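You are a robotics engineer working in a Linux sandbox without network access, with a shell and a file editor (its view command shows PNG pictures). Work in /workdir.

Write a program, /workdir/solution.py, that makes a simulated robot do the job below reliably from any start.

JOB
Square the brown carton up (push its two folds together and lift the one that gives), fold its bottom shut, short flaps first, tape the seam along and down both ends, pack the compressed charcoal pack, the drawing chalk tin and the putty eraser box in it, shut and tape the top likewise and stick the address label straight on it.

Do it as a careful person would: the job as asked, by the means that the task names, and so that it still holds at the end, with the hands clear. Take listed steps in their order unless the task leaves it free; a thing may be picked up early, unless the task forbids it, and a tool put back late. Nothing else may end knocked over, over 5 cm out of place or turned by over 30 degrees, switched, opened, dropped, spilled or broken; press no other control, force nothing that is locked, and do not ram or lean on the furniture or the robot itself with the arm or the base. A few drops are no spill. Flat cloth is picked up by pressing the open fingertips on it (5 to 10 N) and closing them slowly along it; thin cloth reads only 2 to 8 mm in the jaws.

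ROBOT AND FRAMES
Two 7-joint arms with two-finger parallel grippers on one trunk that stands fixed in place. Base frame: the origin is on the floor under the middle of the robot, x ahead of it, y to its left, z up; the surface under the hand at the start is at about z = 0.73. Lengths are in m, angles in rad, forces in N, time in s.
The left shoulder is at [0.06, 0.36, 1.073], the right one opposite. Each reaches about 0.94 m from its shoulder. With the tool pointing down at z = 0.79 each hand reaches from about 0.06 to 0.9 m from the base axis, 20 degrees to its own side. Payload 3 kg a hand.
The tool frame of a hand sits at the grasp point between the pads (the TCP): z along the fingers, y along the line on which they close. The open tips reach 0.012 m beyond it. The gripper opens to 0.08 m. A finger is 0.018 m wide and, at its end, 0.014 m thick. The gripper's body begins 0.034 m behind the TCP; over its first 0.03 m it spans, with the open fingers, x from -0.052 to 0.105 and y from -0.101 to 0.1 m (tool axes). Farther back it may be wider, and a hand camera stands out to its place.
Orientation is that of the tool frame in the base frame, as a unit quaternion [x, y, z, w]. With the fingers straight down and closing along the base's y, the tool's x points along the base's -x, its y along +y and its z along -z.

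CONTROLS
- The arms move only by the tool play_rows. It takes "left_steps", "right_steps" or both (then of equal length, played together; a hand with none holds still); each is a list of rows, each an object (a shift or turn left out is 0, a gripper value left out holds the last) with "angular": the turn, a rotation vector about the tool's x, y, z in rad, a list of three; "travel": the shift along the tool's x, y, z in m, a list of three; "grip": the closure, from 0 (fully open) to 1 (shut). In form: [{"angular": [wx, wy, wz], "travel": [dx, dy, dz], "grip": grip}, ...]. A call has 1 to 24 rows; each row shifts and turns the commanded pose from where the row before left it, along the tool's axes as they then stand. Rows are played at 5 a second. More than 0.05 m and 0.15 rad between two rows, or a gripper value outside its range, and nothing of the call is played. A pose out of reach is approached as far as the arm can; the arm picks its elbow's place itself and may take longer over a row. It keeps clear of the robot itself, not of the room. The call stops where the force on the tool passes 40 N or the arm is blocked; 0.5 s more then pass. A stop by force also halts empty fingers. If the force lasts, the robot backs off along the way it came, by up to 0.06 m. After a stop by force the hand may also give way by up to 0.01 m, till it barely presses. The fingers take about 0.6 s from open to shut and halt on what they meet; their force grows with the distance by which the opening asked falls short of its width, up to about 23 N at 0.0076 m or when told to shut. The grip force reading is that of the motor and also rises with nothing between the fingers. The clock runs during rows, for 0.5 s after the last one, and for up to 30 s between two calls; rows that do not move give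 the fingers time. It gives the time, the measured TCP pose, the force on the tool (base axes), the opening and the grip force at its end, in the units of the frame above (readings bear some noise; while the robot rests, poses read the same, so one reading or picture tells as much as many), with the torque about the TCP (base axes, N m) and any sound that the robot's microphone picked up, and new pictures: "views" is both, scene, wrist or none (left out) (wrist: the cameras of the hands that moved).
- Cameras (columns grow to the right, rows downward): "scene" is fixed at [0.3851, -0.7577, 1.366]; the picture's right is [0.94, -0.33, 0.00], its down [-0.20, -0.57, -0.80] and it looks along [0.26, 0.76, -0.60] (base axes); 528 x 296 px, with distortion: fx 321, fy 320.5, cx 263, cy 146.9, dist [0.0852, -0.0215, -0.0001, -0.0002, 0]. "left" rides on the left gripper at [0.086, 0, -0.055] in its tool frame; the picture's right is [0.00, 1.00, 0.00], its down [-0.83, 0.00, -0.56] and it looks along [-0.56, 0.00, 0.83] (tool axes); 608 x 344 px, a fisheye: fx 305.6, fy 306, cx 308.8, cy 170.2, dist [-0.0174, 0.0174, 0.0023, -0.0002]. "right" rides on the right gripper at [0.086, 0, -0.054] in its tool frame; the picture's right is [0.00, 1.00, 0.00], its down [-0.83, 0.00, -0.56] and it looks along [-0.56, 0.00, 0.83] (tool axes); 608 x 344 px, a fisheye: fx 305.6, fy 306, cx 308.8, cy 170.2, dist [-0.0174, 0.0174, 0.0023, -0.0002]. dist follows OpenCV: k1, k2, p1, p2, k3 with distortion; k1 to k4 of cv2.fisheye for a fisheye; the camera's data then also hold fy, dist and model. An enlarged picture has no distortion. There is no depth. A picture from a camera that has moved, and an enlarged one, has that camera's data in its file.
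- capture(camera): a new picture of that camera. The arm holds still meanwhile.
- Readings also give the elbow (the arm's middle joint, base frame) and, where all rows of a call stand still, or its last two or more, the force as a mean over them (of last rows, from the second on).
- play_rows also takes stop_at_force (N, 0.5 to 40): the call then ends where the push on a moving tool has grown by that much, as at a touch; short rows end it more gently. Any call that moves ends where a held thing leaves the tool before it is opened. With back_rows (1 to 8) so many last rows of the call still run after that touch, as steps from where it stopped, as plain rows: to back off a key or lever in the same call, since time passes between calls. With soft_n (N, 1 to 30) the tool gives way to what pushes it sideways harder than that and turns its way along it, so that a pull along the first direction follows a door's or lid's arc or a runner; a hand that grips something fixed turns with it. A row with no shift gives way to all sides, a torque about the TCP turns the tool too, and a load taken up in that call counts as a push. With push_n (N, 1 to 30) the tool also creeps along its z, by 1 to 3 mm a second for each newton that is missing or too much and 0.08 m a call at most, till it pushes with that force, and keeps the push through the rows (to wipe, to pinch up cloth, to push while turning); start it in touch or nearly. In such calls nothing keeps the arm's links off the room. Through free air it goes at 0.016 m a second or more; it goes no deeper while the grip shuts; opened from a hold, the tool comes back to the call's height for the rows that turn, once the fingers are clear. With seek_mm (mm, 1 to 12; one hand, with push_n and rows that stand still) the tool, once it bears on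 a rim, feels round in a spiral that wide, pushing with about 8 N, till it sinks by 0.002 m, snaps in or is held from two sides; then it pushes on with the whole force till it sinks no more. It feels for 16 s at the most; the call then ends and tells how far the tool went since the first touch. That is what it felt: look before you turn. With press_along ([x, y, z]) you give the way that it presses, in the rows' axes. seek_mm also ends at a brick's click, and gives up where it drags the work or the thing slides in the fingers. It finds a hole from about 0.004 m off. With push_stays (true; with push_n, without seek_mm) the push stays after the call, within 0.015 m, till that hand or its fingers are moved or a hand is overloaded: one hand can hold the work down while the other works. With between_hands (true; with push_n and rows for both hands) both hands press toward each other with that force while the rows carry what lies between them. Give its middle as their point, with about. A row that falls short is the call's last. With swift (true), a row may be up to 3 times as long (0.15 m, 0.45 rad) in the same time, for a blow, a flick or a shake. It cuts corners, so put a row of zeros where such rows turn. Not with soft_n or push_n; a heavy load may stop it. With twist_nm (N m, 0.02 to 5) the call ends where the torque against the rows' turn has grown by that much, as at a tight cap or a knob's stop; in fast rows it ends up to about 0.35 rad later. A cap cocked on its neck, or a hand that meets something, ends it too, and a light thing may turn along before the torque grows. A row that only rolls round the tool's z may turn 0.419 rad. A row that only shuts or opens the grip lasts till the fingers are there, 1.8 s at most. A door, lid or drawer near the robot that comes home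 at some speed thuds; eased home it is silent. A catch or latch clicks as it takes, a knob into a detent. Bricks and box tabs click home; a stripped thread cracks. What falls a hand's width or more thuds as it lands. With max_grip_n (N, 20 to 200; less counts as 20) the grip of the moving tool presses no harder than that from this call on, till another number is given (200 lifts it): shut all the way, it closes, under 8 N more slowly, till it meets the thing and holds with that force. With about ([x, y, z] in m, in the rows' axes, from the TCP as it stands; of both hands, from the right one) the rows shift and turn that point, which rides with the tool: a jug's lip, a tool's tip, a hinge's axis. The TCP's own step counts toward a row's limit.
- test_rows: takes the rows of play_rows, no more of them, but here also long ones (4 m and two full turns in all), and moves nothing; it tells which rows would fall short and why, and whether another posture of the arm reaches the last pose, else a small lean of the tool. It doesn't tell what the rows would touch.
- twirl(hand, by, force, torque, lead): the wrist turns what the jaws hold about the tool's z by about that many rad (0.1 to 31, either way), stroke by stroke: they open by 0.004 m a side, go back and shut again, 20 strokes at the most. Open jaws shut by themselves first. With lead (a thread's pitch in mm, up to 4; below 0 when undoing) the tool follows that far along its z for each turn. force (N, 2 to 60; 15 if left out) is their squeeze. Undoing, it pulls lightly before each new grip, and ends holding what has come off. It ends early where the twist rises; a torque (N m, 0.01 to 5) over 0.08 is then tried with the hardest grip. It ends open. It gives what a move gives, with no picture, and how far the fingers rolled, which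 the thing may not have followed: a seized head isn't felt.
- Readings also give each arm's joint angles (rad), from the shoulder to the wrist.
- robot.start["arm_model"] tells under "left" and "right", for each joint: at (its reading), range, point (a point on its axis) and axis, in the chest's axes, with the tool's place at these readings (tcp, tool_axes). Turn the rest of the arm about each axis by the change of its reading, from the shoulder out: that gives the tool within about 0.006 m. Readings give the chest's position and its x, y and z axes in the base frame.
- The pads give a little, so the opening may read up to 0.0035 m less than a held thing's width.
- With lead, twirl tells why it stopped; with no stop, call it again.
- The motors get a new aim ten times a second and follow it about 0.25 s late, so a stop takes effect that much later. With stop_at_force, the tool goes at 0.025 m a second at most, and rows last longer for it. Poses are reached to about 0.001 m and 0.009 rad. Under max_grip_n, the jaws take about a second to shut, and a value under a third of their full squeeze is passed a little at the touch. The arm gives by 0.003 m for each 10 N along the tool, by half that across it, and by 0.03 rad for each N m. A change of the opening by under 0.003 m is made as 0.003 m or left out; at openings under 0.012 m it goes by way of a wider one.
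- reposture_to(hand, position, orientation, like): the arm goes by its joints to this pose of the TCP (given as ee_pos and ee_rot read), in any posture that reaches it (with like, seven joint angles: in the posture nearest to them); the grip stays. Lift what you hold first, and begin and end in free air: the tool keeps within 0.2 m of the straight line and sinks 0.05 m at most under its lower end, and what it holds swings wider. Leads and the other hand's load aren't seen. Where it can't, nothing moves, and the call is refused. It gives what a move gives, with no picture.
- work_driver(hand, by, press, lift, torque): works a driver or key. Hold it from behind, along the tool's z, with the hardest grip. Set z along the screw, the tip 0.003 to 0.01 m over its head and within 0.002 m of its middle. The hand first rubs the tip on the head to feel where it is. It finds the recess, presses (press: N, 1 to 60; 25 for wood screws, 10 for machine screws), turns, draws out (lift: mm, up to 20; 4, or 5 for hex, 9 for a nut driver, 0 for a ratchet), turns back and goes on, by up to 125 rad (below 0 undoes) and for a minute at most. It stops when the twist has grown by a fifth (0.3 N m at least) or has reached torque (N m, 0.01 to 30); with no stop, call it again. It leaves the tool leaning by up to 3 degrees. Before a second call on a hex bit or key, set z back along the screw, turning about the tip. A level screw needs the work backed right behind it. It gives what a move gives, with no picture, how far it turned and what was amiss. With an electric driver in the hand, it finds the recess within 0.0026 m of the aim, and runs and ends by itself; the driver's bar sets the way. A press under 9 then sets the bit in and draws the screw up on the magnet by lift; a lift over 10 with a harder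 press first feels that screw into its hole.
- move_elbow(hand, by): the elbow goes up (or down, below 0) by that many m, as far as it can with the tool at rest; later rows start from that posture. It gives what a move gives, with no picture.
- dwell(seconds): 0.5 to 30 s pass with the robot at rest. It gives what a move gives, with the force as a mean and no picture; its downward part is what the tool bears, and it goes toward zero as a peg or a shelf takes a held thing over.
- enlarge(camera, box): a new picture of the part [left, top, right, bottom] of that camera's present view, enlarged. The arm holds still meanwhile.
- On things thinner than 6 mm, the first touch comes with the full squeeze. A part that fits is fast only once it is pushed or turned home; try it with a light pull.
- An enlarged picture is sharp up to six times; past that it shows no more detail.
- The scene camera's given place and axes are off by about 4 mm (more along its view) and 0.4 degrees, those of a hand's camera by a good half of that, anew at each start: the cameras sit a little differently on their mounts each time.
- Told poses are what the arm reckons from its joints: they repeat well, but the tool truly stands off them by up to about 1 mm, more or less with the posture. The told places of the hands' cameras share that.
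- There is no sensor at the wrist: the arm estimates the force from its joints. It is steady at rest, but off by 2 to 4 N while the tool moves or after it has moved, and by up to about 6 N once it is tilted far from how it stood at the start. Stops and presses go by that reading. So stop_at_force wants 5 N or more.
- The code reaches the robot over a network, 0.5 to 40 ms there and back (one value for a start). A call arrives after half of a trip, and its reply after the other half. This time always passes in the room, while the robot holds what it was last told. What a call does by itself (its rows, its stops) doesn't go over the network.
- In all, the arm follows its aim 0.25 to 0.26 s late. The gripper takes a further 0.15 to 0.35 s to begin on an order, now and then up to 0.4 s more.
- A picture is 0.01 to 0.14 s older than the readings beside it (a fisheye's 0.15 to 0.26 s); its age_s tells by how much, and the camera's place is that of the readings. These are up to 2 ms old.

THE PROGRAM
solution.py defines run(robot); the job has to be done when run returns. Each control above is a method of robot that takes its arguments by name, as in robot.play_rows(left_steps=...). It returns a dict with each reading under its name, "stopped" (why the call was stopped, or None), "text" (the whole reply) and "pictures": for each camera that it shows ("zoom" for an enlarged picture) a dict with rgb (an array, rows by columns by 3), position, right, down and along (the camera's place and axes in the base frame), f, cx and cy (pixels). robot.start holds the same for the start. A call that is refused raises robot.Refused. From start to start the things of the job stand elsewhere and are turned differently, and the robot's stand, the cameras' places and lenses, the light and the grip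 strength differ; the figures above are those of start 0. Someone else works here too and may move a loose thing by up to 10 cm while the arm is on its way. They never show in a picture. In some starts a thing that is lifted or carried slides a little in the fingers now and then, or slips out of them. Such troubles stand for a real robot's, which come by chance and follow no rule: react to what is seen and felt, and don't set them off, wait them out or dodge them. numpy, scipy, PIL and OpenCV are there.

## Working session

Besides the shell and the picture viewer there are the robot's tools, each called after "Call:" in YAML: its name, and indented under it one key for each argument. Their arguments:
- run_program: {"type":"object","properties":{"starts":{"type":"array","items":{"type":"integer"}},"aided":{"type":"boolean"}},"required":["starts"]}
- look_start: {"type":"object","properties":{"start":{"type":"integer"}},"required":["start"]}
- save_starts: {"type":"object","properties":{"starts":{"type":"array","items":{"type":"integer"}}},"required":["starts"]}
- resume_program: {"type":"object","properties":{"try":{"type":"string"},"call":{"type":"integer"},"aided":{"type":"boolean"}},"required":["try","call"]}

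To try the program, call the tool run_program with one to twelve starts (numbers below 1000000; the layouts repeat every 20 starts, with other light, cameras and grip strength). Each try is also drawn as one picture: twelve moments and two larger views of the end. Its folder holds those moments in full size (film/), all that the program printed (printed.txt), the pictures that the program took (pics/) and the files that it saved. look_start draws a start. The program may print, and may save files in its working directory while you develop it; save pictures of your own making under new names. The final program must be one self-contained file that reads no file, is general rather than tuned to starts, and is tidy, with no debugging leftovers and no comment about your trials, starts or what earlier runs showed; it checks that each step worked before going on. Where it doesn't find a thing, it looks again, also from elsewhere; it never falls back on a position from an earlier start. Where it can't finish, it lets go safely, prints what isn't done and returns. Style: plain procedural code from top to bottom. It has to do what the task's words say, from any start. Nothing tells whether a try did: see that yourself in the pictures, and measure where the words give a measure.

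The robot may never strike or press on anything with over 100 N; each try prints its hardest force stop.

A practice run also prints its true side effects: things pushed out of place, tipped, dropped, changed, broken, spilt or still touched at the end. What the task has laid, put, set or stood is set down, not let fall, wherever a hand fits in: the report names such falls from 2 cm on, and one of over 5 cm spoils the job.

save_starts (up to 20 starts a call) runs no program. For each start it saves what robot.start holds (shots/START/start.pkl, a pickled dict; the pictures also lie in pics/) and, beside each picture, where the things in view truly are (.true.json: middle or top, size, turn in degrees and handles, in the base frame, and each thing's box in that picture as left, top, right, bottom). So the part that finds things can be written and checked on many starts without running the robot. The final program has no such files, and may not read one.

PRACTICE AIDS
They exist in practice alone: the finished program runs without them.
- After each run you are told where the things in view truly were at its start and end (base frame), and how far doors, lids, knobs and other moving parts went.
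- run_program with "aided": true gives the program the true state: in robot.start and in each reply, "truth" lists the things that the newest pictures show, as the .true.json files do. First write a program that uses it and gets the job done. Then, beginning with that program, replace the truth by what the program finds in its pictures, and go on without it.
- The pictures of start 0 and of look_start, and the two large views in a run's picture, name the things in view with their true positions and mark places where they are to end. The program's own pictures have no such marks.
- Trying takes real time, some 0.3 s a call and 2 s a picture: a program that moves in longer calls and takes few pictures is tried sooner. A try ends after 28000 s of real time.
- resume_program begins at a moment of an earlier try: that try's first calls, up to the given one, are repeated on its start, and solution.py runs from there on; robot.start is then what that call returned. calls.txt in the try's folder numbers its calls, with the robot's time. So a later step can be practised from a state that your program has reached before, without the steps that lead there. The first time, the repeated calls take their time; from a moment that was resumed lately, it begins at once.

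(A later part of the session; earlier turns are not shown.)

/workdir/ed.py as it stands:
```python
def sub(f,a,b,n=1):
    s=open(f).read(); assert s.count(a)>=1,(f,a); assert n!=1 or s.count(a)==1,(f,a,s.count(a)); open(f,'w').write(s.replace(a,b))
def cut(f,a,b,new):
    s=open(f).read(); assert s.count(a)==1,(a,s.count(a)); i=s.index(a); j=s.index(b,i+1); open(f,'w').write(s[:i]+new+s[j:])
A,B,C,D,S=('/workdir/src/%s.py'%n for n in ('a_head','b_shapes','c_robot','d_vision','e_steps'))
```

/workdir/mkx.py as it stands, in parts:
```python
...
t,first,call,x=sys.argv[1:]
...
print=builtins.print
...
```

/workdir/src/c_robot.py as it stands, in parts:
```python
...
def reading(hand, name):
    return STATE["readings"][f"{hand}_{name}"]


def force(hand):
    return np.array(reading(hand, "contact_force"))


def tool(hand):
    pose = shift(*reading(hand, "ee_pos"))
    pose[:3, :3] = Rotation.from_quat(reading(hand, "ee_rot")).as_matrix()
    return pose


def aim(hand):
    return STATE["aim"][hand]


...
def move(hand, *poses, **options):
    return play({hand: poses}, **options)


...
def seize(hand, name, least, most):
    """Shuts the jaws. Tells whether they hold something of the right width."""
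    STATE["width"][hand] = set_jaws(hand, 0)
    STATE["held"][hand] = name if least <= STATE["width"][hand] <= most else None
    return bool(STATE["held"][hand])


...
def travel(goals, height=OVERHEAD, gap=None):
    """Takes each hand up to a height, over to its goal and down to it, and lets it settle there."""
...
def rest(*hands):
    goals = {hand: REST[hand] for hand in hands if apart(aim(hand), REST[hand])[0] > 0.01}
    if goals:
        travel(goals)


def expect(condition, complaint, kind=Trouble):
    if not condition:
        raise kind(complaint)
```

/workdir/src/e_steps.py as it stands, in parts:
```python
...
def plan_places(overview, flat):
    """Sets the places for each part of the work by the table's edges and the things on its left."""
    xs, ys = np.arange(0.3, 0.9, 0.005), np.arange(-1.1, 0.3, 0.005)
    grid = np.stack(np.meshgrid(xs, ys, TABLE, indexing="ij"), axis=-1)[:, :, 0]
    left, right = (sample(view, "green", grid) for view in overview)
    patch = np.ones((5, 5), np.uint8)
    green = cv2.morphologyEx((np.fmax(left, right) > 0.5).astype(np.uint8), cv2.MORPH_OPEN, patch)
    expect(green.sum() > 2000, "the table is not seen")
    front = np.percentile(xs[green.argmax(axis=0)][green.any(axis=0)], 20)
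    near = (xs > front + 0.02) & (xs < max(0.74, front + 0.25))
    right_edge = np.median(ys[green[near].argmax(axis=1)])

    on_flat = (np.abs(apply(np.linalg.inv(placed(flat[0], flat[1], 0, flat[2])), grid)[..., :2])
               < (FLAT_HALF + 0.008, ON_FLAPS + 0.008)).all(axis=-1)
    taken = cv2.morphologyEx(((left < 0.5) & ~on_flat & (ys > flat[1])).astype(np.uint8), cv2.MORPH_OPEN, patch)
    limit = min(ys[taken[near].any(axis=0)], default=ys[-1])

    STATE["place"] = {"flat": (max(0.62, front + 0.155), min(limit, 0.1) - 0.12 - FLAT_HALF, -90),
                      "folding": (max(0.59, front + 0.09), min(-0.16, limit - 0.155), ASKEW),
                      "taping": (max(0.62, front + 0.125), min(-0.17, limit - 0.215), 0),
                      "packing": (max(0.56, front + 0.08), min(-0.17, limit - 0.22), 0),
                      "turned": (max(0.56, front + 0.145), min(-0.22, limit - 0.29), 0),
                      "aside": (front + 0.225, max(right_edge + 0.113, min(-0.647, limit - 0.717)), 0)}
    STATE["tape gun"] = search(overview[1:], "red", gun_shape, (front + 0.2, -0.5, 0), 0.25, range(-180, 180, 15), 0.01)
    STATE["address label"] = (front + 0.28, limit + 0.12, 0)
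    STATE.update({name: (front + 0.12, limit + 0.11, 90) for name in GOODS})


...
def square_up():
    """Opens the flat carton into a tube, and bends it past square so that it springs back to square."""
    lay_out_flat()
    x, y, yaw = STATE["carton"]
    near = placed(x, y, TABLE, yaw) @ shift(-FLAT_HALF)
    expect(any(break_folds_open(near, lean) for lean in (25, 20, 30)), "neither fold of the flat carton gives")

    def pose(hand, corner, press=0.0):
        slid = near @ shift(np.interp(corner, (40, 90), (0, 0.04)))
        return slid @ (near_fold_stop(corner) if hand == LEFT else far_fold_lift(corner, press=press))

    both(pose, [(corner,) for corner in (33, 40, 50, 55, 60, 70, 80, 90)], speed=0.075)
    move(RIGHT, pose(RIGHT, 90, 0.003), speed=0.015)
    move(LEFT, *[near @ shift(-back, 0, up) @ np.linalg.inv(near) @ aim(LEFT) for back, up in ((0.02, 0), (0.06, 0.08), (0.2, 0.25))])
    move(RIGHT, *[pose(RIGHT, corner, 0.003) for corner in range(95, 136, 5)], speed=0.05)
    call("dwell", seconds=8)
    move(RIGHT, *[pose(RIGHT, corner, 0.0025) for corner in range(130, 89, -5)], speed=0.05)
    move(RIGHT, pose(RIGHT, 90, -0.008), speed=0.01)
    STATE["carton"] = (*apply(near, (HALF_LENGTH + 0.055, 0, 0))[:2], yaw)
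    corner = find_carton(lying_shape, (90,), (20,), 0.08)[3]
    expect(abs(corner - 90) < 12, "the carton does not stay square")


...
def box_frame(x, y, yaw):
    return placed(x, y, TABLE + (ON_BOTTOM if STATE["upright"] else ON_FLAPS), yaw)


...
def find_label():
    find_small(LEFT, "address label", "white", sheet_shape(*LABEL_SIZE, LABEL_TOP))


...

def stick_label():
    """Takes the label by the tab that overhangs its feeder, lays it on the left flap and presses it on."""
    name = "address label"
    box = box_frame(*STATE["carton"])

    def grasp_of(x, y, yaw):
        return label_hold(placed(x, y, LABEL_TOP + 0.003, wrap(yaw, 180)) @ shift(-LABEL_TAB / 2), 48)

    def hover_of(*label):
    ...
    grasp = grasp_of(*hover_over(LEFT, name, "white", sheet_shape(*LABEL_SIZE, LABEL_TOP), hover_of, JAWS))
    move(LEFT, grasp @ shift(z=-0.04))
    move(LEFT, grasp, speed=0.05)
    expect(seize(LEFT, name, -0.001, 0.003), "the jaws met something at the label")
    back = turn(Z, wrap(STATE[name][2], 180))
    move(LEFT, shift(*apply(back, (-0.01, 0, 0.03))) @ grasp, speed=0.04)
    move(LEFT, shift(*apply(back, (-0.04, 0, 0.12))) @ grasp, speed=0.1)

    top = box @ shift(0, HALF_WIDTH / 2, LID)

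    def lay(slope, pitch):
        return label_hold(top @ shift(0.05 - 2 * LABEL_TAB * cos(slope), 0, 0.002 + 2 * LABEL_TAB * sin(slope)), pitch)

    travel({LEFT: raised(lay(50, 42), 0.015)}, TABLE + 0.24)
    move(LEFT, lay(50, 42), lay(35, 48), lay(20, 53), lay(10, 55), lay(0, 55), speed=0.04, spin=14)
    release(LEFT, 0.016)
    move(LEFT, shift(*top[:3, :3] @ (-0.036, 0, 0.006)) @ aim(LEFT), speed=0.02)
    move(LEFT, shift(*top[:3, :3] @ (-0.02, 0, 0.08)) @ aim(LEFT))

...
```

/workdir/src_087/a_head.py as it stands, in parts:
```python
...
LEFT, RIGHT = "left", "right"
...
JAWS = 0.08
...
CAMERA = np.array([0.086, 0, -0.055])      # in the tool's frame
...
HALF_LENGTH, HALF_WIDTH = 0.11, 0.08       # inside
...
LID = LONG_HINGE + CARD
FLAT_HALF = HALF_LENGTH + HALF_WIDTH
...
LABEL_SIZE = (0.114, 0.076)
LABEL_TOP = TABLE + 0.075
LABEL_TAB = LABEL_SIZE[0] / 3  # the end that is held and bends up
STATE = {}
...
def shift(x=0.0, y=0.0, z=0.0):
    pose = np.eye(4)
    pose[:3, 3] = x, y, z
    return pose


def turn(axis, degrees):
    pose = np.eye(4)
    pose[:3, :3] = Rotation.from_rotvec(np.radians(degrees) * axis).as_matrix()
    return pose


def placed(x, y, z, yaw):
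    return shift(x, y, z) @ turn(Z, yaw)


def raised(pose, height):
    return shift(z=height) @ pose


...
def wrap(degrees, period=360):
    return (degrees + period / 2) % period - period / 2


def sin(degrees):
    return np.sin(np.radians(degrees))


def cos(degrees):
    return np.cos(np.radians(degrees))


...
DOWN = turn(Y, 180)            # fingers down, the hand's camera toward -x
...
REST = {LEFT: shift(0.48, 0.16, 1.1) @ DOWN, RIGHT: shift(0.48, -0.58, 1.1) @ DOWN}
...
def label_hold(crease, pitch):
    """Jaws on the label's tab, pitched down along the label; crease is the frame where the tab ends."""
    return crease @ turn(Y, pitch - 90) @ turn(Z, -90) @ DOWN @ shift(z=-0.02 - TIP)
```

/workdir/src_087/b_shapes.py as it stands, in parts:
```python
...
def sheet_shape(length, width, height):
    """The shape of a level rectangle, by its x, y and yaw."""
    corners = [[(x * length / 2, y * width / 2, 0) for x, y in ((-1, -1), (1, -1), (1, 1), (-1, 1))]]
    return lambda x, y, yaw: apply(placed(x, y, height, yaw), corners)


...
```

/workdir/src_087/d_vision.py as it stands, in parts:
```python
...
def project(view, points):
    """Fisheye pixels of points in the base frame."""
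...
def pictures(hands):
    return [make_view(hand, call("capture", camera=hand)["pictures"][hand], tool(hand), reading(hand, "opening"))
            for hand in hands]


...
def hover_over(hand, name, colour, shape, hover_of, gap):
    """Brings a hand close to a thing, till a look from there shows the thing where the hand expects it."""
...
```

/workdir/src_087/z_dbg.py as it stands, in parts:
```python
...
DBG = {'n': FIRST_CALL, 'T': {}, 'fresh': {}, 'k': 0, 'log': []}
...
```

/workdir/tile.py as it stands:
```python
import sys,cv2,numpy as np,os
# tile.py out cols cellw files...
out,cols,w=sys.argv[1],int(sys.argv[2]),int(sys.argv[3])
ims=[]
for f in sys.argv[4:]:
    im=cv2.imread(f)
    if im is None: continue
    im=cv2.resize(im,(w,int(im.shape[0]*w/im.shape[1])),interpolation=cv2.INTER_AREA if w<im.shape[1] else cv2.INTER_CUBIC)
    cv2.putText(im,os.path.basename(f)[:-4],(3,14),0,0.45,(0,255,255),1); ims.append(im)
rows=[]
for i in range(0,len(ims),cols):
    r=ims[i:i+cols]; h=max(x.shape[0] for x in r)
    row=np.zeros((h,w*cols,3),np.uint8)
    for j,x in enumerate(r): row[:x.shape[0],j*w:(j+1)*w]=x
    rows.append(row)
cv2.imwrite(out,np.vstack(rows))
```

View /workdir/v/a.png

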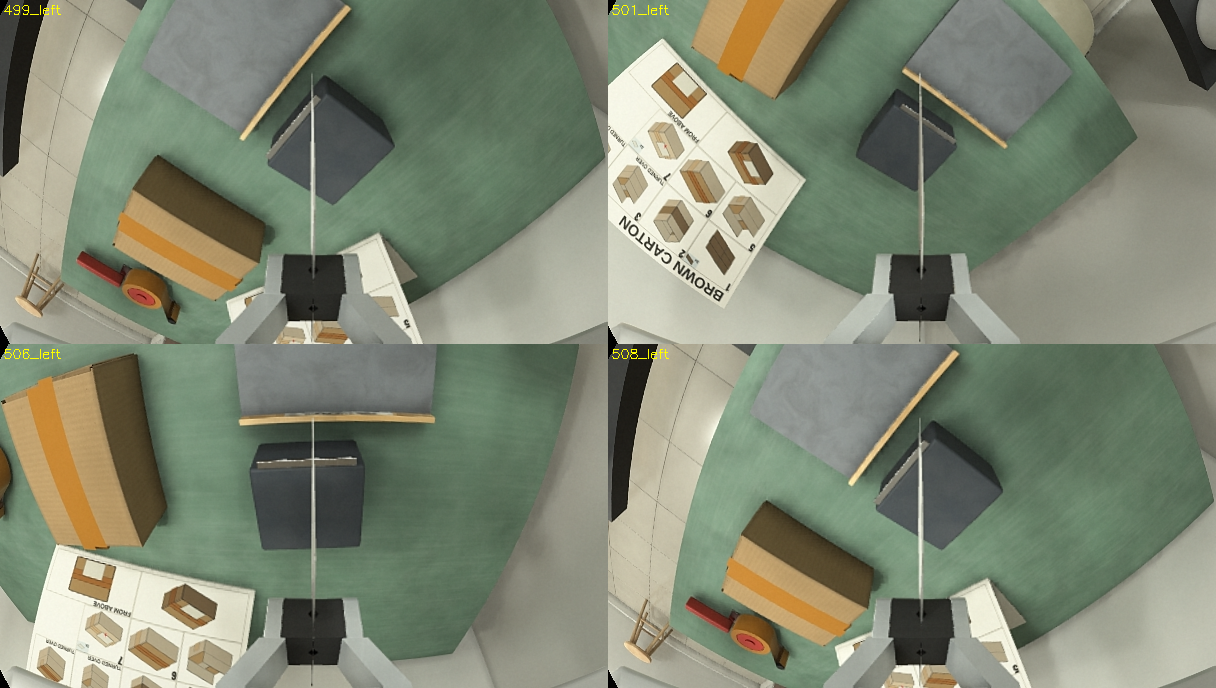

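```bash
cd /workdir; ./lg 091_start52 386 394 | cut -c1-100; grep "fit.* white" runs/091_start52/dbg.txt; for r in runs/087_*; do echo $r; grep "fit.* white" $r/dbg.txt | tail -2 | head -1; grep "stick_label" $r/log.txt | head -3 | sed -n '2,3p' | cut -c1-130 | sed 's/.*| L/   L/'; grep "set_jaws.*seize" $r/log.txt | grep " L\[" | tail -1 | cut -c1-120| sed 's/.*| L/ * L/'; done 2>&1 | cut -c1-110; grep -n stop runs/088_start52/calls.txt | head
```

```text
386 t719 travel:476| L[0.5671,0.0663,0.9439] F[0.6,0.2,1.1] o0.0800 | bbf=90 btf=90 ftf=90 ltf=92 rb
388 t720 stick_label:1390| L[0.5892,0.0678,0.8611] F[-0.5,0.3,2.4] o0.0800 | bbf=90 btf=90 lbf=90 lt
389 t721 stick_label:1391| L[0.6163,0.0681,0.8311] F[0.1,0.0,1.3] o0.0800 | bbf=90 btf=90 lbf=90 ltf
390 t723 set_jaws:406| L[0.6161,0.067,0.8348] F[-1.7,-1.7,9.7] o0.0003 | bbf=90 btf=90 lbf=90 ltf=92
391 t724 stick_label:1394| L[0.6059,0.0684,0.8618] F[0.7,0.2,1.3] o0.0003 | bbf=90 btf=90 ltf=92 lw=
392 t726 stick_label:1395| L[0.5758,0.0672,0.9517] F[0.0,0.4,1.4] o0.0003 | bbf=90 btf=90 ftf=90 ltf
393 t728 travel:476| L[0.5976,-0.1806,0.9223] F[-0.2,0.1,0.3] o0.0003 | bbf=90 btf=90 fbf=90 ftf=90 
394 t731 stick_label:1403| L[0.5766,-0.1794,0.8574] F[-1.0,3.4,9.0] o0.0003 | bbf=90 btf=90 fbf=90 f
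  fit 225 white  q0.17 (0.652 0.115 3.0) err -3.7 44.9 0.0 
  fit 225 white  q1.00 (0.654 0.070 2.6) err -1.5 -0.0 -0.4 
  fit 385 white  q1.00 (0.654 0.070 2.5) err -1.6 -0.0 -0.5 
  fit 387 white  q1.00 (0.656 0.071 2.5) err 0.4 0.8 -0.5 
  fit 412 white  q0.89 (0.618 -0.178 0.9) err -1.5 1.8 -0.1 
runs/087_start22
  fit 375 white  q1.00 (0.818 0.124 4.8) err 0.0 1.3 -0.2 
   L[0.7771, 0.1215, 0.8319] F[-1.3, -0.4, 1.0] o0.0796 E[0.31 0.2  1.22] | bbf=90 btf=9
   L[0.7676, 0.1214, 0.862] F[0.4, 1.0, 1.8] o0.0002 E[0.3  0.21 1.24] | bbf=90 btf=90 f
 * L[0.7793, 0.1223, 0.8347] F[3.7, 0.7, 6.0] o0.0002 E[0.31 0.2  1.22] | bbf=90 btf
runs/087_start23
  fit 398 white  q1.00 (0.664 0.122 -13.9) err 0.9 0.9 0.1 
   L[0.6244, 0.1312, 0.8315] F[-1.2, 1.2, 3.6] o0.0800 E[0.28 0.29 1.3 ] | bbf=90 btf=90
   L[0.615, 0.1341, 0.8614] F[-0.8, 2.0, 2.7] o0.0001 E[0.26 0.29 1.32] | bbf=90 btf=90 
 * L[0.6261, 0.131, 0.8341] F[1.0, 0.8, 8.4] o0.0001 E[0.28 0.29 1.3 ] | bbf=90 btf=
runs/087_start26
  fit 414 white  q1.00 (0.726 0.108 -5.9) err 2.4 -1.0 0.1 
   L[0.686, 0.1118, 0.8317] F[0.2, -2.3, 0.8] o0.0798 E[0.25 0.13 1.21] | bbf=90 btf=90 
   L[0.6763, 0.1131, 0.8617] F[1.9, -2.0, -0.1] o0.0005 E[0.24 0.15 1.25] | bbf=90 btf=9
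 * L[0.6859, 0.1122, 0.8319] F[1.4, -2.3, -0.1] o0.0005 E[0.25 0.13 1.21] | bbf=90 b
runs/087_start27
  fit 411 white  q1.00 (0.662 0.090 -0.3) err 1.7 0.2 -0.3 
   L[0.6212, 0.0905, 0.832] F[1.2, -1.6, 0.5] o0.0797 E[0.25 0.22 1.3 ] | bbf=90 btf=90 
   L[0.6116, 0.0904, 0.8623] F[1.4, -0.7, 0.0] o0.0003 E[0.24 0.23 1.32] | bbf=90 btf=90
 * L[0.624, 0.0898, 0.8343] F[5.8, -3.4, 3.1] o0.0004 E[0.25 0.22 1.3 ] | bbf=90 btf
runs/087_start31
  fit 376 white  q1.00 (0.699 0.034 -176.1) err -0.2 -0.3 -0.1 
   L[0.6587, 0.0313, 0.8317] F[0.4, 0.7, 2.1] o0.0798 E[0.25 0.17 1.26] | bbf=90 btf=90 
   L[0.6486, 0.0303, 0.8615] F[-0.4, 1.0, -1.3] o0.0000 E[0.23 0.18 1.28] | bbf=90 btf=9
 * L[0.6611, 0.0311, 0.8356] F[1.0, 0.2, 7.8] o0.0000 E[0.24 0.17 1.26] | bbf=90 btf
runs/087_start32
  fit 400 white  q1.00 (0.656 0.070 1.7) err 0.7 -0.9 -0.3 
   L[0.6146, 0.0693, 0.831] F[1.1, 0.5, -1.8] o0.0802 E[0.25 0.22 1.3 ] | bbf=90 btf=90 
   L[0.6051, 0.0691, 0.8609] F[-0.3, -0.6, -2.1] o0.0004 E[0.23 0.23 1.32] | bbf=90 btf=
 * L[0.6159, 0.0695, 0.8329] F[1.0, 2.1, 1.5] o0.0004 E[0.25 0.22 1.3 ] | bbf=90 btf
runs/087_start37
  fit 401 white  q1.00 (0.661 0.141 -0.0) err 1.4 0.8 -0.0 
   L[0.6214, 0.1417, 0.8315] F[0.9, -0.4, 2.6] o0.0797 E[0.26 0.26 1.31] | bbf=90 btf=90
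   L[0.6113, 0.1415, 0.8615] F[-0.6, -1.5, 2.9] o0.0001 E[0.24 0.27 1.33] | bbf=90 btf=9
 * L[0.6227, 0.1409, 0.8351] F[2.3, -0.7, 8.2] o0.0004 E[0.26 0.26 1.31] | bbf=90 bt
runs/087_start39
  fit 449 white  q1.00 (0.761 0.181 -175.5) err -1.0 -0.4 -0.5 
   L[0.7208, 0.1769, 0.8311] F[-3.6, -1.0, 0.4] o0.0796 E[0.28 0.16 1.22] | bbf=90 btf=9
   L[0.7109, 0.1767, 0.8613] F[-3.0, -0.2, -1.2] o0.0002 E[0.26 0.18 1.25] | bbf=90 btf=
 * L[0.7234, 0.1778, 0.8347] F[1.2, 0.2, 3.8] o0.0004 E[0.28 0.17 1.22] | bbf=90 btf
```

```bash
cd /workdir; python3 tile.py v/a.png 2 608 runs/088_start52/pics/{485,488}_left.png runs/088_start52/film/1[01]*
```

```text
(no output)
```

View /workdir/v/a.png

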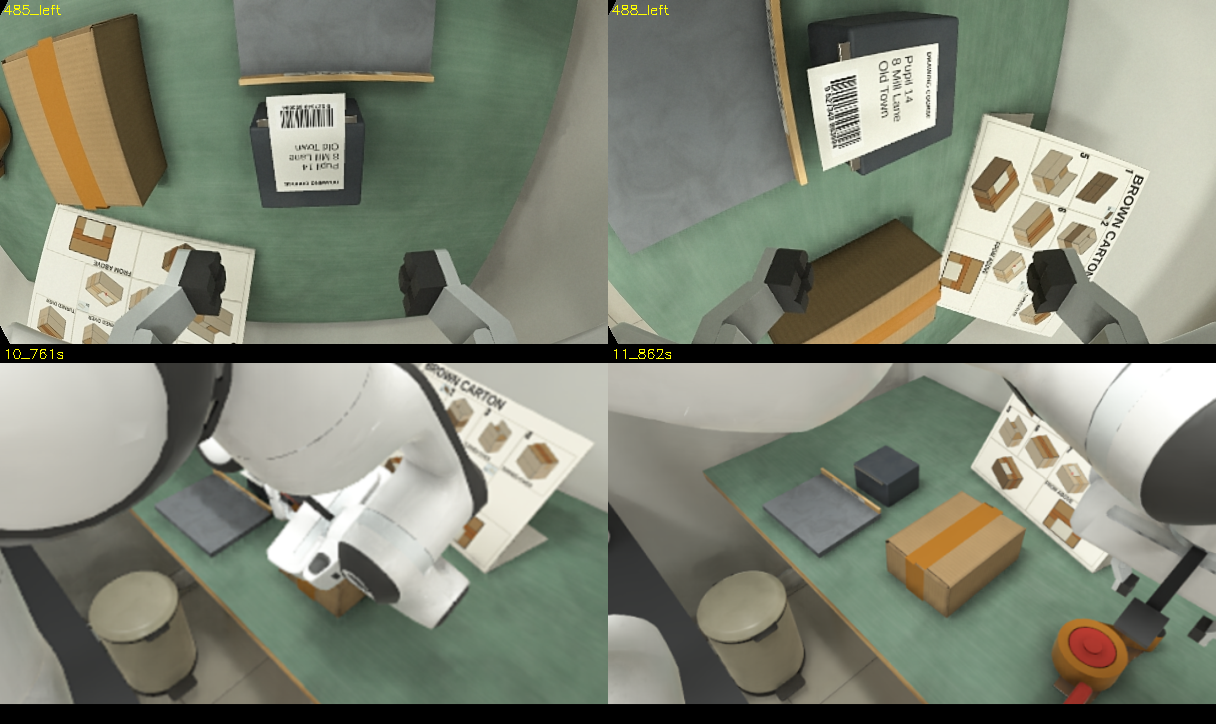

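```bash
cd /workdir; cat mkx.py; cat > x.py <<'E'
def experiment():
    name="address label"
    def grasp_of(x, y, yaw):
        return label_hold(placed(x, y, LABEL_TOP + 0.003, wrap(yaw, 180)) @ shift(-LABEL_TAB / 2), 48)
    def hover_of(*label):
        return raised(grasp_of(*label) @ shift(z=-0.07), 0.06)
    rest(RIGHT); find_label()
    grasp = grasp_of(*hover_over(LEFT, name, "white", sheet_shape(*LABEL_SIZE, LABEL_TOP), hover_of, JAWS))
    move(LEFT, grasp @ shift(z=-0.04)); move(LEFT, grasp, speed=0.05)
    x,y,_=STATE[name]
    eye=placed(x-0.035,y,LABEL_TOP,90) @ shift(-0.3*cos(25),0,0.3*sin(25))
    travel({RIGHT: eye @ turn(Y, 25-64+12) @ DOWN @ shift(*-CAMERA)})
    for gap in (0.08,0.06,0.05,0.04,0.03,0.02,0.012,0):
        move(LEFT, aim(LEFT), gap=gap); r=call('dwell',seconds=0.5)
        T=DBG['T']
        print('!',gap, np.round((tool(LEFT)[:3,3]-grasp[:3,3])*1000,1), force(LEFT), reading(LEFT,'moment'), T['label feeder']['centre'],T['address label']['centre'])
        v=pictures([RIGHT])[0]; u=project(v,np.array([x-0.035,y,LABEL_TOP+0.01]))
        call('enlarge',camera=RIGHT,box=[int(u[0]-60),int(u[1]-34),int(u[0]+60),int(u[1]+34)])
E
python3 mkx.py 091_start52 16 382 x.py
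```

```text
#!/usr/bin/env python3
# mkx.py <try> <state step> <call> <experiment file>: experiment() runs with that step's STATE, aim = measured
import sys,glob,base64
src=''.join(open(f'/workdir/src/{f}.py').read() for f in ('a_head','b_shapes','c_robot','d_vision','e_steps'))
t,first,call,x=sys.argv[1:]
f=glob.glob(f'/workdir/runs/{t}*/state_{int(first):02d}_*.pkl')[0]
res=base64.b64encode(open(f,'rb').read()).decode()
src+=f'\n\nFIRST,LAST,FIRST_CALL,RESYNC,RESUME=0,99,{call},{int(f[:-4].split("_")[-1])!=int(call)},{res!r}\n'+open('/workdir/src/z_dbg.py').read()+'''
print=builtins.print
def zoom(name,c,half=0.25):
    p=DBG.get('scene') or call('capture',camera='scene')['pictures']['scene']; DBG['scene']=p
    d=np.array(c)-p['position']; z=d@p['along']; u=p['cx']+p['f']*(d@p['right'])/z; v=p['cy']+p['f']*(d@p['down'])/z; r=p['f']*half/z
    cv2.imwrite(name+'.png',np.asarray(call('enlarge',camera='scene',box=[int(b) for b in (max(0,u-r),max(0,v-r),min(527,u+r),min(295,v+r))])['pictures']['zoom']['rgb'])[:,:,::-1])
def snap(name,hand): cv2.imwrite(name+'.png',np.asarray(call('capture',camera=hand)['pictures'][hand]['rgb'])[:,:,::-1])
'''+open(x).read()+'\ndef _run(robot):\n    begin(robot); experiment()\n'
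open('/workdir/solution.py','w').write(src); compile(src,'solution.py','exec')
```

Call:
resume_program:
  try: "091_start52"
  call: 382
  aided: true

```text
start 52: the program ran to its end; ended at 742 s after 40 calls; force stops 0; side effects: parcel label is still touched; picture: runs/092_start52/film.png
truly, at the start (base frame, m): brown carton middle [0.537, -0.163, 0.732], turned -90.0 degrees; compressed charcoal pack middle [0.551, 0.132, 0.76], turned -88.0 degrees; brown carton inside top [0.498, -0.163, 0.813], turned -90.0 degrees; drawing chalk tin middle [0.461, 0.143, 0.759], turned -88.0 degrees; putty eraser box middle [0.475, 0.029, 0.765], turned 2.0 degrees; address label middle [0.655, 0.07, 0.805], turned -87.0 degrees; brown carton back wall middle [0.538, -0.323, 0.741], turned to 178.0 degrees (shut 90.0, open 0.0); brown carton back bottom flap middle [0.451, -0.323, 0.741], turned to 0.0 degrees (shut 90.0, open 0.0); brown carton left wall middle [0.537, -0.133, 0.738], turned to 2.0 degrees (shut 90.0, open 0.0); brown carton front bottom flap middle [0.451, -0.163, 0.732], turned to 0.0 degrees (shut 90.0, open 0.0); brown carton left bottom flap middle [0.455, -0.133, 0.738], turned to 0.0 degrees (shut 90.0, open 0.0); brown carton right wall middle [0.538, -0.353, 0.735], turned to 2.0 degrees (shut 90.0, open 0.0); brown carton right bottom flap middle [0.455, -0.353, 0.735], turned to -0.0 degrees (shut 90.0, open 0.0); brown carton back top flap middle [0.624, -0.323, 0.741], turned to 0.0 degrees (shut 90.0, open 0.0); brown carton front top flap middle [0.623, -0.163, 0.732], turned to 0.0 degrees (shut 90.0, open 0.0); brown carton left top flap middle [0.619, -0.133, 0.738], turned to 0.0 degrees (shut 90.0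, open 0.0)
truly, at the end (base frame, m): brown carton middle [0.626, -0.301, 0.777], turned -179.0 degrees; address label middle [0.667, 0.071, 0.819], turned -87.0 degrees; label feeder middle [0.684, 0.071, 0.767], turned -87.0 degrees; brown carton back top flap middle [0.618, -0.179, 0.823], turned to 90.3 degrees (shut 90.0, open 0.0); order board middle [0.508, 0.1, 0.746], turned -88.0 degrees; brown carton back wall middle [0.618, -0.138, 0.777], turned to 92.4 degrees (shut 90.0, open 0.0); brown carton right top flap middle [0.551, -0.219, 0.818], turned to 91.1 degrees (shut 90.0, open 0.0); brown carton left top flap middle [0.693, -0.22, 0.818], turned to 91.5 degrees (shut 90.0, open 0.0); brown carton front top flap middle [0.626, -0.261, 0.823], turned to 90.3 degrees (shut 90.0, open 0.0); brown carton left wall middle [0.734, -0.218, 0.777], turned to 87.6 degrees (shut 90.0, open 0.0); brown carton right wall middle [0.51, -0.221, 0.777], turned to 87.6 degrees (shut 90.0, open 0.0); leaflet middle [0.95, -0.246, 0.863], turned -102.0 degrees
truly, parts that move: brown carton back wall turns from 90 (shut) to 0 (open) degrees: 178 at the start, 45 to 178 on the way, 92.4 at the end; brown carton back bottom flap turns from 90 (shut) to 0 (open) degrees: 0 at the start, -2.4 to 90.3 on the way, 90 at the end; brown carton left wall turns from 90 (shut) to 0 (open) degrees: 2 at the start, 2 to 135 on the way, 87.6 at the end; brown carton front bottom flap turns from 90 (shut) to 0 (open) degrees: 0 at the start, -0.2 to 90.3 on the way, 90 at the end; brown carton left bottom flap turns from 90 (shut) to 0 (open) degrees: 0 at the start, 0 to 149.7 on the way, 89.7 at the end; brown carton right wall turns from 90 (shut) to 0 (open) degrees: 2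 at the start, 2 to 135 on the way, 87.6 at the end; brown carton right bottom flap turns from 90 (shut) to 0 (open) degrees: -0 at the start, -0 to 150 on the way, 89.7 at the end; brown carton back top flap turns from 90 (shut) to 0 (open) degrees: 0 at the start, -85.7 to 90.3 on the way, 90.3 at the end
  fit 385 white  q1.00 (0.655 0.070 2.7) err -1.5 0.0 -0.3 
  fit 387 white  q1.00 (0.656 0.071 2.6) err 0.3 1.1 -0.4 
! 0.08 [-0.1 -0.1 -0.4] [0.  0.7 3.1] [0.07, 0.36, 0.1] [0.681, 0.071, 0.767] [0.656, 0.07, 0.805]
   #394 experiment:1604 4.92 times; it has an f, cx and cy of its own
! 0.06 [-0.3 -0.3 -0.3] [0.1 1.5 2.9] [0.0, 0.4, 0.08] [0.681, 0.071, 0.767] [0.656, 0.07, 0.805]
   #398 experiment:1604 4.92 times; it has an f, cx and cy of its own
! 0.05 [-1.  -0.7 -0.1] [-2.   0.8  2.9] [-0.1, 0.48, 0.03] [0.682, 0.071, 0.767] [0.656, 0.07, 0.808]
   #402 experiment:1604 4.92 times; it has an f, cx and cy of its own
! 0.04 [-0.2  0.2 -0.3] [2.  1.3 1.7] [0.07, 0.35, -0.13] [0.683, 0.071, 0.767] [0.66, 0.071, 0.81]
   #406 experiment:1604 4.92 times; it has an f, cx and cy of its own
! 0.03 [-1.1 -0.3  0. ] [-1.  -0.5  2.9] [-0.06, 0.49, -0.16] [0.683, 0.071, 0.767] [0.662, 0.07, 0.812]
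   #410 experiment:1604 4.92 times; it has an f, cx and cy of its own
! 0.02 [-0.1 -0.1 -0.6] [ 0.5 -0.1  2. ] [-0.05, 0.33, 0.11] [0.684, 0.071, 0.767] [0.663, 0.07, 0.815]
   #414 experiment:1604 4.92 times; it has an f, cx and cy of its own
! 0.012 [-0.4 -0.  -0.1] [-0.5  0.   3. ] [-0.07, 0.35, 0.11] [0.684, 0.071, 0.767] [0.664, 0.07, 0.816]
   #418 experiment:1604 4.92 times; it has an f, cx and cy of its own
! 0 [ 0.8 -0.2  2.4] [ 0.2 -0.8  5.9] [0.2, 0.15, 0.04] [0.684, 0.071, 0.767] [0.667, 0.071, 0.819]
   #422 experiment:1604 4.92 times; it has an f, cx and cy of its own
end #422 t742 cpu 1
```

```bash
cd /workdir; python3 tile.py v/a.png 3 440 $(ls runs/092_start52/pics/*zoom*.png | sed -n '1,8p')
```

```text
(no output)
```

View /workdir/v/a.png

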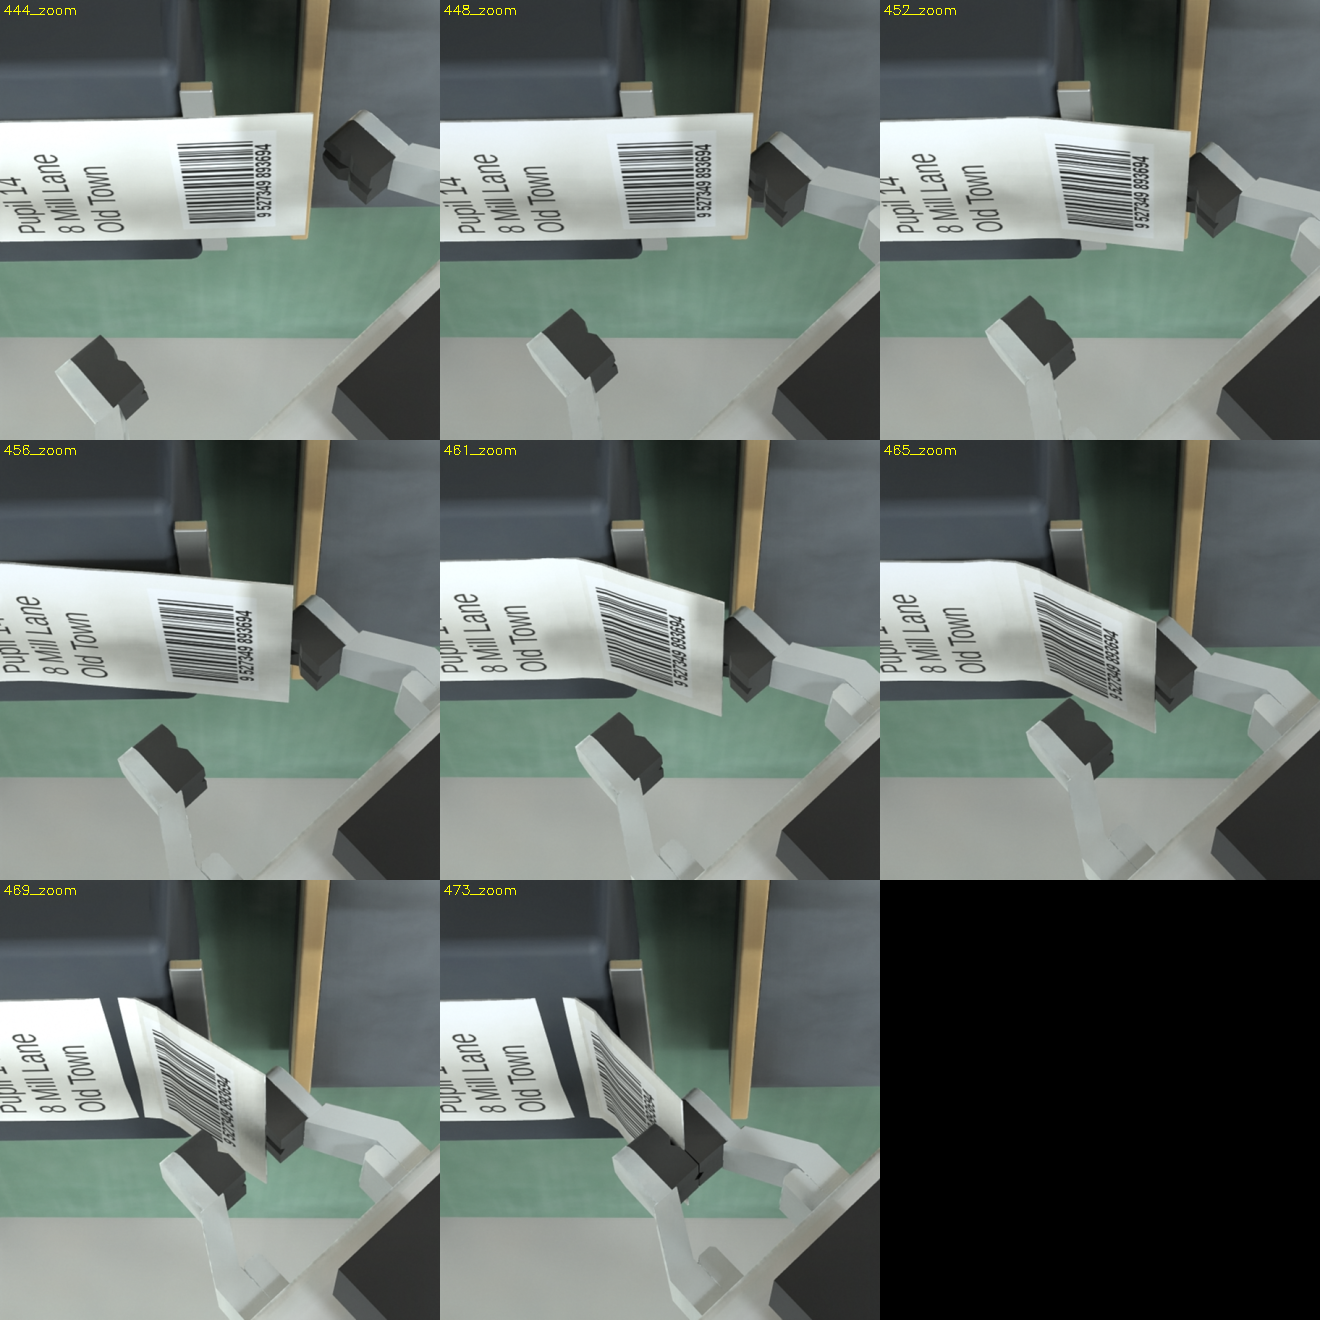

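```bash
cd /workdir; python3 - <<'E'
from ed import *
cut(S,'def stick_label():','''    top = box @ shift(0, HALF_WIDTH / 2, LID)

    def lay(''','''def take_label():
    """Takes the label by the tab that overhangs its feeder. The lower pad lifts the tab along its arc, since it sticks."""
    name, pitch, gap = "address label", 48, 0.03

    def grasp_of(x, y, yaw):
        return label_hold(placed(x, y, LABEL_TOP + 0.001, wrap(yaw, 180)) @ shift(-LABEL_TAB / 2), pitch)

    def hover_of(*label):
        return raised(grasp_of(*label) @ shift(z=-0.07), 0.06)

    rest(RIGHT)
    find_label()
    grasp = grasp_of(*hover_over(LEFT, name, "white", sheet_shape(*LABEL_SIZE, LABEL_TOP), hover_of, JAWS))
    back = -turn(Z, wrap(STATE[name][2], 180))[:3, 0]
    arc = [grasp @ shift(0, gap / 2 - LABEL_TAB * sin(angle), LABEL_TAB * (1 - cos(angle))) for angle in (pitch, 36, 24)]
    move(LEFT, shift(*0.035 * back) @ arc[0], gap=gap)
    move(LEFT, *arc, speed=0.02)
    move(LEFT, grasp, gap=0.012)
    expect(seize(LEFT, name, -0.001, 0.003), "the jaws met something at the label")
    move(LEFT, shift(*0.01 * back + 0.03 * Z) @ grasp, speed=0.04)
    move(LEFT, shift(*0.04 * back + 0.12 * Z) @ grasp, speed=0.1)


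def stick_label():
    """Lays the label on the left flap and presses it on."""
    box = box_frame(*STATE["carton"])
    take_label()
''')
sub(S,'0, 0.002 + 2 * LABEL_TAB * sin(slope))','0, 2 * LABEL_TAB * sin(slope))')
sub(S,'min(limit, 0.1) - 0.12 - FLAT_HALF','min(limit, 0.1) - 0.138 - FLAT_HALF')
sub(S,'min(-0.647, limit - 0.717)','min(-0.665, limit - 0.735)')
sub(S,'((0.02, 0), (0.06, 0.08), (0.2, 0.25))','((0.012, 0.005), (0.02, 0.04), (0.06, 0.1), (0.2, 0.25))')
E
cat > x.py <<'E'
_move=move
def experiment():
    global move
    x,y=0.656,0.07
    eye=placed(x-0.035,y,LABEL_TOP,90) @ shift(-0.3*cos(25),0,0.3*sin(25))
    REST[RIGHT]=eye @ turn(Y, 25-64+12) @ DOWN @ shift(*-CAMERA)
    def watched(hand,*poses,**k):
        import sys
        if sys._getframe(1).f_code.co_name not in('take_label','set_jaws'): return _move(hand,*poses,**k)
        for p in poses:
            _move(hand,p,**k); T=DBG['T']
            print('!', np.round((tool(LEFT)[:3,3]-p[:3,3])*1000,1), force(LEFT), T['label feeder']['centre'],T['address label']['centre'])
            if DBG.get('z',0)>=7: continue
            DBG['z']=DBG.get('z',0)+1
            v=pictures([RIGHT])[0]; u=project(v,np.array([x-0.035,y,LABEL_TOP+0.01]))
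            call('enlarge',camera=RIGHT,box=[int(u[0]-60),int(u[1]-34),int(u[0]+60),int(u[1]+34)])
    move=watched
    _take=take_label
    def take():
        global move
        _take(); move=_move; REST[RIGHT]=shift(0.48, -0.58, 1.1) @ DOWN; rest(RIGHT)
    globals()['take_label']=take
    stick_label()
E
python3 mkx.py 091_start52 16 382 x.py
```

```text
(no output)
```

Call:
resume_program:
  try: "091_start52"
  call: 382
  aided: true

```text
start 52: the program ran to its end; ended at 772 s after 51 calls; force stops 0; side effects: none; picture: runs/093_start52/film.png
truly, at the start (base frame, m): brown carton middle [0.537, -0.163, 0.732], turned -90.0 degrees; compressed charcoal pack middle [0.551, 0.132, 0.76], turned -88.0 degrees; brown carton inside top [0.498, -0.163, 0.813], turned -90.0 degrees; drawing chalk tin middle [0.461, 0.143, 0.759], turned -88.0 degrees; putty eraser box middle [0.475, 0.029, 0.765], turned 2.0 degrees; address label middle [0.655, 0.07, 0.805], turned -87.0 degrees; brown carton back wall middle [0.538, -0.323, 0.741], turned to 178.0 degrees (shut 90.0, open 0.0); brown carton back bottom flap middle [0.451, -0.323, 0.741], turned to 0.0 degrees (shut 90.0, open 0.0); brown carton left wall middle [0.537, -0.133, 0.738], turned to 2.0 degrees (shut 90.0, open 0.0); brown carton front bottom flap middle [0.451, -0.163, 0.732], turned to 0.0 degrees (shut 90.0, open 0.0); brown carton left bottom flap middle [0.455, -0.133, 0.738], turned to 0.0 degrees (shut 90.0, open 0.0); brown carton right wall middle [0.538, -0.353, 0.735], turned to 2.0 degrees (shut 90.0, open 0.0); brown carton right bottom flap middle [0.455, -0.353, 0.735], turned to -0.0 degrees (shut 90.0, open 0.0); brown carton back top flap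 middle [0.624, -0.323, 0.741], turned to 0.0 degrees (shut 90.0, open 0.0); brown carton front top flap middle [0.623, -0.163, 0.732], turned to 0.0 degrees (shut 90.0, open 0.0); brown carton left top flap middle [0.619, -0.133, 0.738], turned to 0.0 degrees (shut 90.0, open 0.0)
truly, at the end (base frame, m): brown carton middle [0.627, -0.302, 0.777], turned -179.0 degrees; address label middle [0.614, -0.181, 0.825], turned -89.0 degrees; brown carton right top flap middle [0.551, -0.219, 0.818], turned to 91.1 degrees (shut 90.0, open 0.0); brown carton back top flap middle [0.619, -0.179, 0.823], turned to 90.3 degrees (shut 90.0, open 0.0); brown carton front top flap middle [0.626, -0.261, 0.823], turned to 90.2 degrees (shut 90.0, open 0.0); brown carton right wall middle [0.511, -0.221, 0.777], turned to 87.6 degrees (shut 90.0, open 0.0); brown carton back wall middle [0.618, -0.138, 0.777], turned to 92.4 degrees (shut 90.0, open 0.0); order board middle [0.508, 0.1, 0.746], turned -88.0 degrees; red tape gun middle [0.587, -0.536, 0.759], turned 2.0 degrees; label feeder middle [0.681, 0.071, 0.767], turned -87.0 degrees
truly, parts that move: brown carton back wall turns from 90 (shut) to 0 (open) degrees: 178 at the start, 92.4 to 178 on the way, 92.4 at the end; brown carton back bottom flap turns from 90 (shut) to 0 (open) degrees: 0 at the start, 0 to 0 on the way, 0 at the end; brown carton left wall turns from 90 (shut) to 0 (open) degrees: 2 at the start, 2 to 87.6 on the way, 87.6 at the end; brown carton front bottom flap turns from 90 (shut) to 0 (open) degrees: 0 at the start, 0 to 0 on the way, 0 at the end; brown carton left bottom flap turns from 90 (shut) to 0 (open) degrees: 0 at the start, 0 to 0 on the way, 0 at the end; brown carton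 right wall turns from 90 (shut) to 0 (open) degrees: 2 at the start, 2 to 87.6 on the way, 87.6 at the end; brown carton right bottom flap turns from 90 (shut) to 0 (open) degrees: -0 at the start, -0 to -0 on the way, -0 at the end; brown carton back top flap turns from 90 (shut) to 0 (open) degrees: 0 at the start, 0 to 90.3 on the way, 90.3 at the end
  fit 385 white  q1.00 (0.655 0.070 2.6) err -1.4 0.1 -0.4 
  fit 387 white  q1.00 (0.656 0.071 2.6) err 0.2 1.3 -0.4 
! [-0.  -0.3  0.3] [0.5 0.1 1.3] [0.681, 0.071, 0.767] [0.656, 0.07, 0.805]
   #390 watched:1608 4.92 times; it has an f, cx and cy of its own
! [ 0.  -0.8  0.2] [-0.5  0.8  1.6] [0.681, 0.071, 0.767] [0.656, 0.07, 0.805]
   #393 watched:1608 4.92 times; it has an f, cx and cy of its own
! [ 0.2 -0.8  0.8] [0.3 0.3 2.3] [0.681, 0.071, 0.767] [0.656, 0.07, 0.81]
   #396 watched:1608 4.92 times; it has an f, cx and cy of its own
! [-0.5 -0.7  0.1] [-0.1  0.5  2.1] [0.681, 0.071, 0.767] [0.657, 0.07, 0.813]
   #399 watched:1608 4.92 times; it has an f, cx and cy of its own
! [ 0.2 -0.6 -0.2] [-1.1  0.9  2.1] [0.681, 0.071, 0.767] [0.66, 0.07, 0.818]
   #402 watched:1608 4.92 times; it has an f, cx and cy of its own
! [ 0.3 -0.6 -0.1] [-0.9  0.9  1.9] [0.681, 0.071, 0.767] [0.662, 0.07, 0.82]
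   #405 watched:1608 4.92 times; it has an f, cx and cy of its own
! [-0.2 -0.   0.5] [ 1.6 -0.6  1.5] [0.681, 0.071, 0.767] [0.648, 0.07, 0.835]
   #408 watched:1608 4.92 times; it has an f, cx and cy of its own
! [-0.2 -0.3  0.4] [ 0.3 -0.3  1.4] [0.681, 0.071, 0.767] [0.604, 0.068, 0.908]
  fit 432 brown upri q0.98 (0.622 -0.219 0.6) [93 85 88 90 90] err -0.6 0.5 -0.4 btf=90 ftf=90 rtf=91
  fit 432 white  q1.00 (0.612 -0.179 1.0) err -2.1 1.8 0.0 
end #433 t772 cpu 1
```

```bash
cd /workdir; r=$(ls -d runs/* | tail -1); python3 tile.py v/a.png 4 300 $(ls $r/pics/*zoom*.png | sed -n '1,8p'); ./lg $(basename $r) 410 450 stick_label | cut -c1-90
```

```text
413 t742 travel:476| L[0.5972,-0.1804,0.9215] F[0.0,0.5,2.6] o0.0003 | btf=90 ftf=90 ltf=9
414 t745 stick_label:1409| L[0.5768,-0.18,0.852] F[-1.2,0.9,1.5] o0.0003 | btf=90 ftf=90 l
416 t748 stick_label:1411| L[0.5407,-0.1798,0.858] F[1.1,0.8,0.9] o0.0163 | btf=90 ftf=90 
417 t749 stick_label:1412| L[0.521,-0.1799,0.9376] F[2.1,-0.4,0.8] o0.0163 | btf=90 ftf=90
418 t754 travel:476| L[0.6593,-0.1767,0.8577] F[0.3,-0.4,0.8] o0.0000 | btf=90 ftf=90 ltf=
419 t755 stick_label:1419| L[0.6583,-0.1775,0.8532] F[0.7,-1.2,0.8] o0.0000 | btf=90 ftf=9
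420 t756 stick_label:1420| L[0.6582,-0.1781,0.8396] F[-4.3,2.0,10.0] o0.0000 | btf=90 ftf=
421 t758 dwel stick_label:1421| L[0.6582,-0.1781,0.8396] F[-3.8,1.7,9.9] o0.0000 R[0.4813,
422 t759 stick_label:1422| L[0.6587,-0.1774,0.8538] F[0.3,-0.6,1.0] o0.0000 | btf=90 ftf=9
423 t760 stick_label:1419| L[0.6203,-0.1781,0.8534] F[0.3,-1.4,1.5] o0.0000 | btf=90 ftf=9
424 t761 stick_label:1420| L[0.6202,-0.178,0.8396] F[-2.7,2.6,10.6] o0.0000 | btf=90 ftf=9
425 t762 dwel stick_label:1421| L[0.6202,-0.178,0.8395] F[-2.6,2.6,10.7] o0.0000 R[0.4812,
426 t764 stick_label:1422| L[0.6207,-0.178,0.8529] F[0.4,-0.7,0.7] o0.0000 | btf=90 ftf=90
427 t764 stick_label:1419| L[0.582,-0.1783,0.8537] F[0.6,-1.1,2.4] o0.0000 | btf=90 ftf=90
428 t766 stick_label:1420| L[0.5826,-0.1785,0.8394] F[-1.4,1.6,9.6] o0.0000 | btf=90 ftf=9
429 t767 dwel stick_label:1421| L[0.5826,-0.1785,0.8394] F[-1.4,1.5,9.6] o0.0000 R[0.4813,
430 t768 stick_label:1422| L[0.5825,-0.1782,0.8532] F[0.1,0.4,1.3] o0.0000 | btf=90 ftf=90
```

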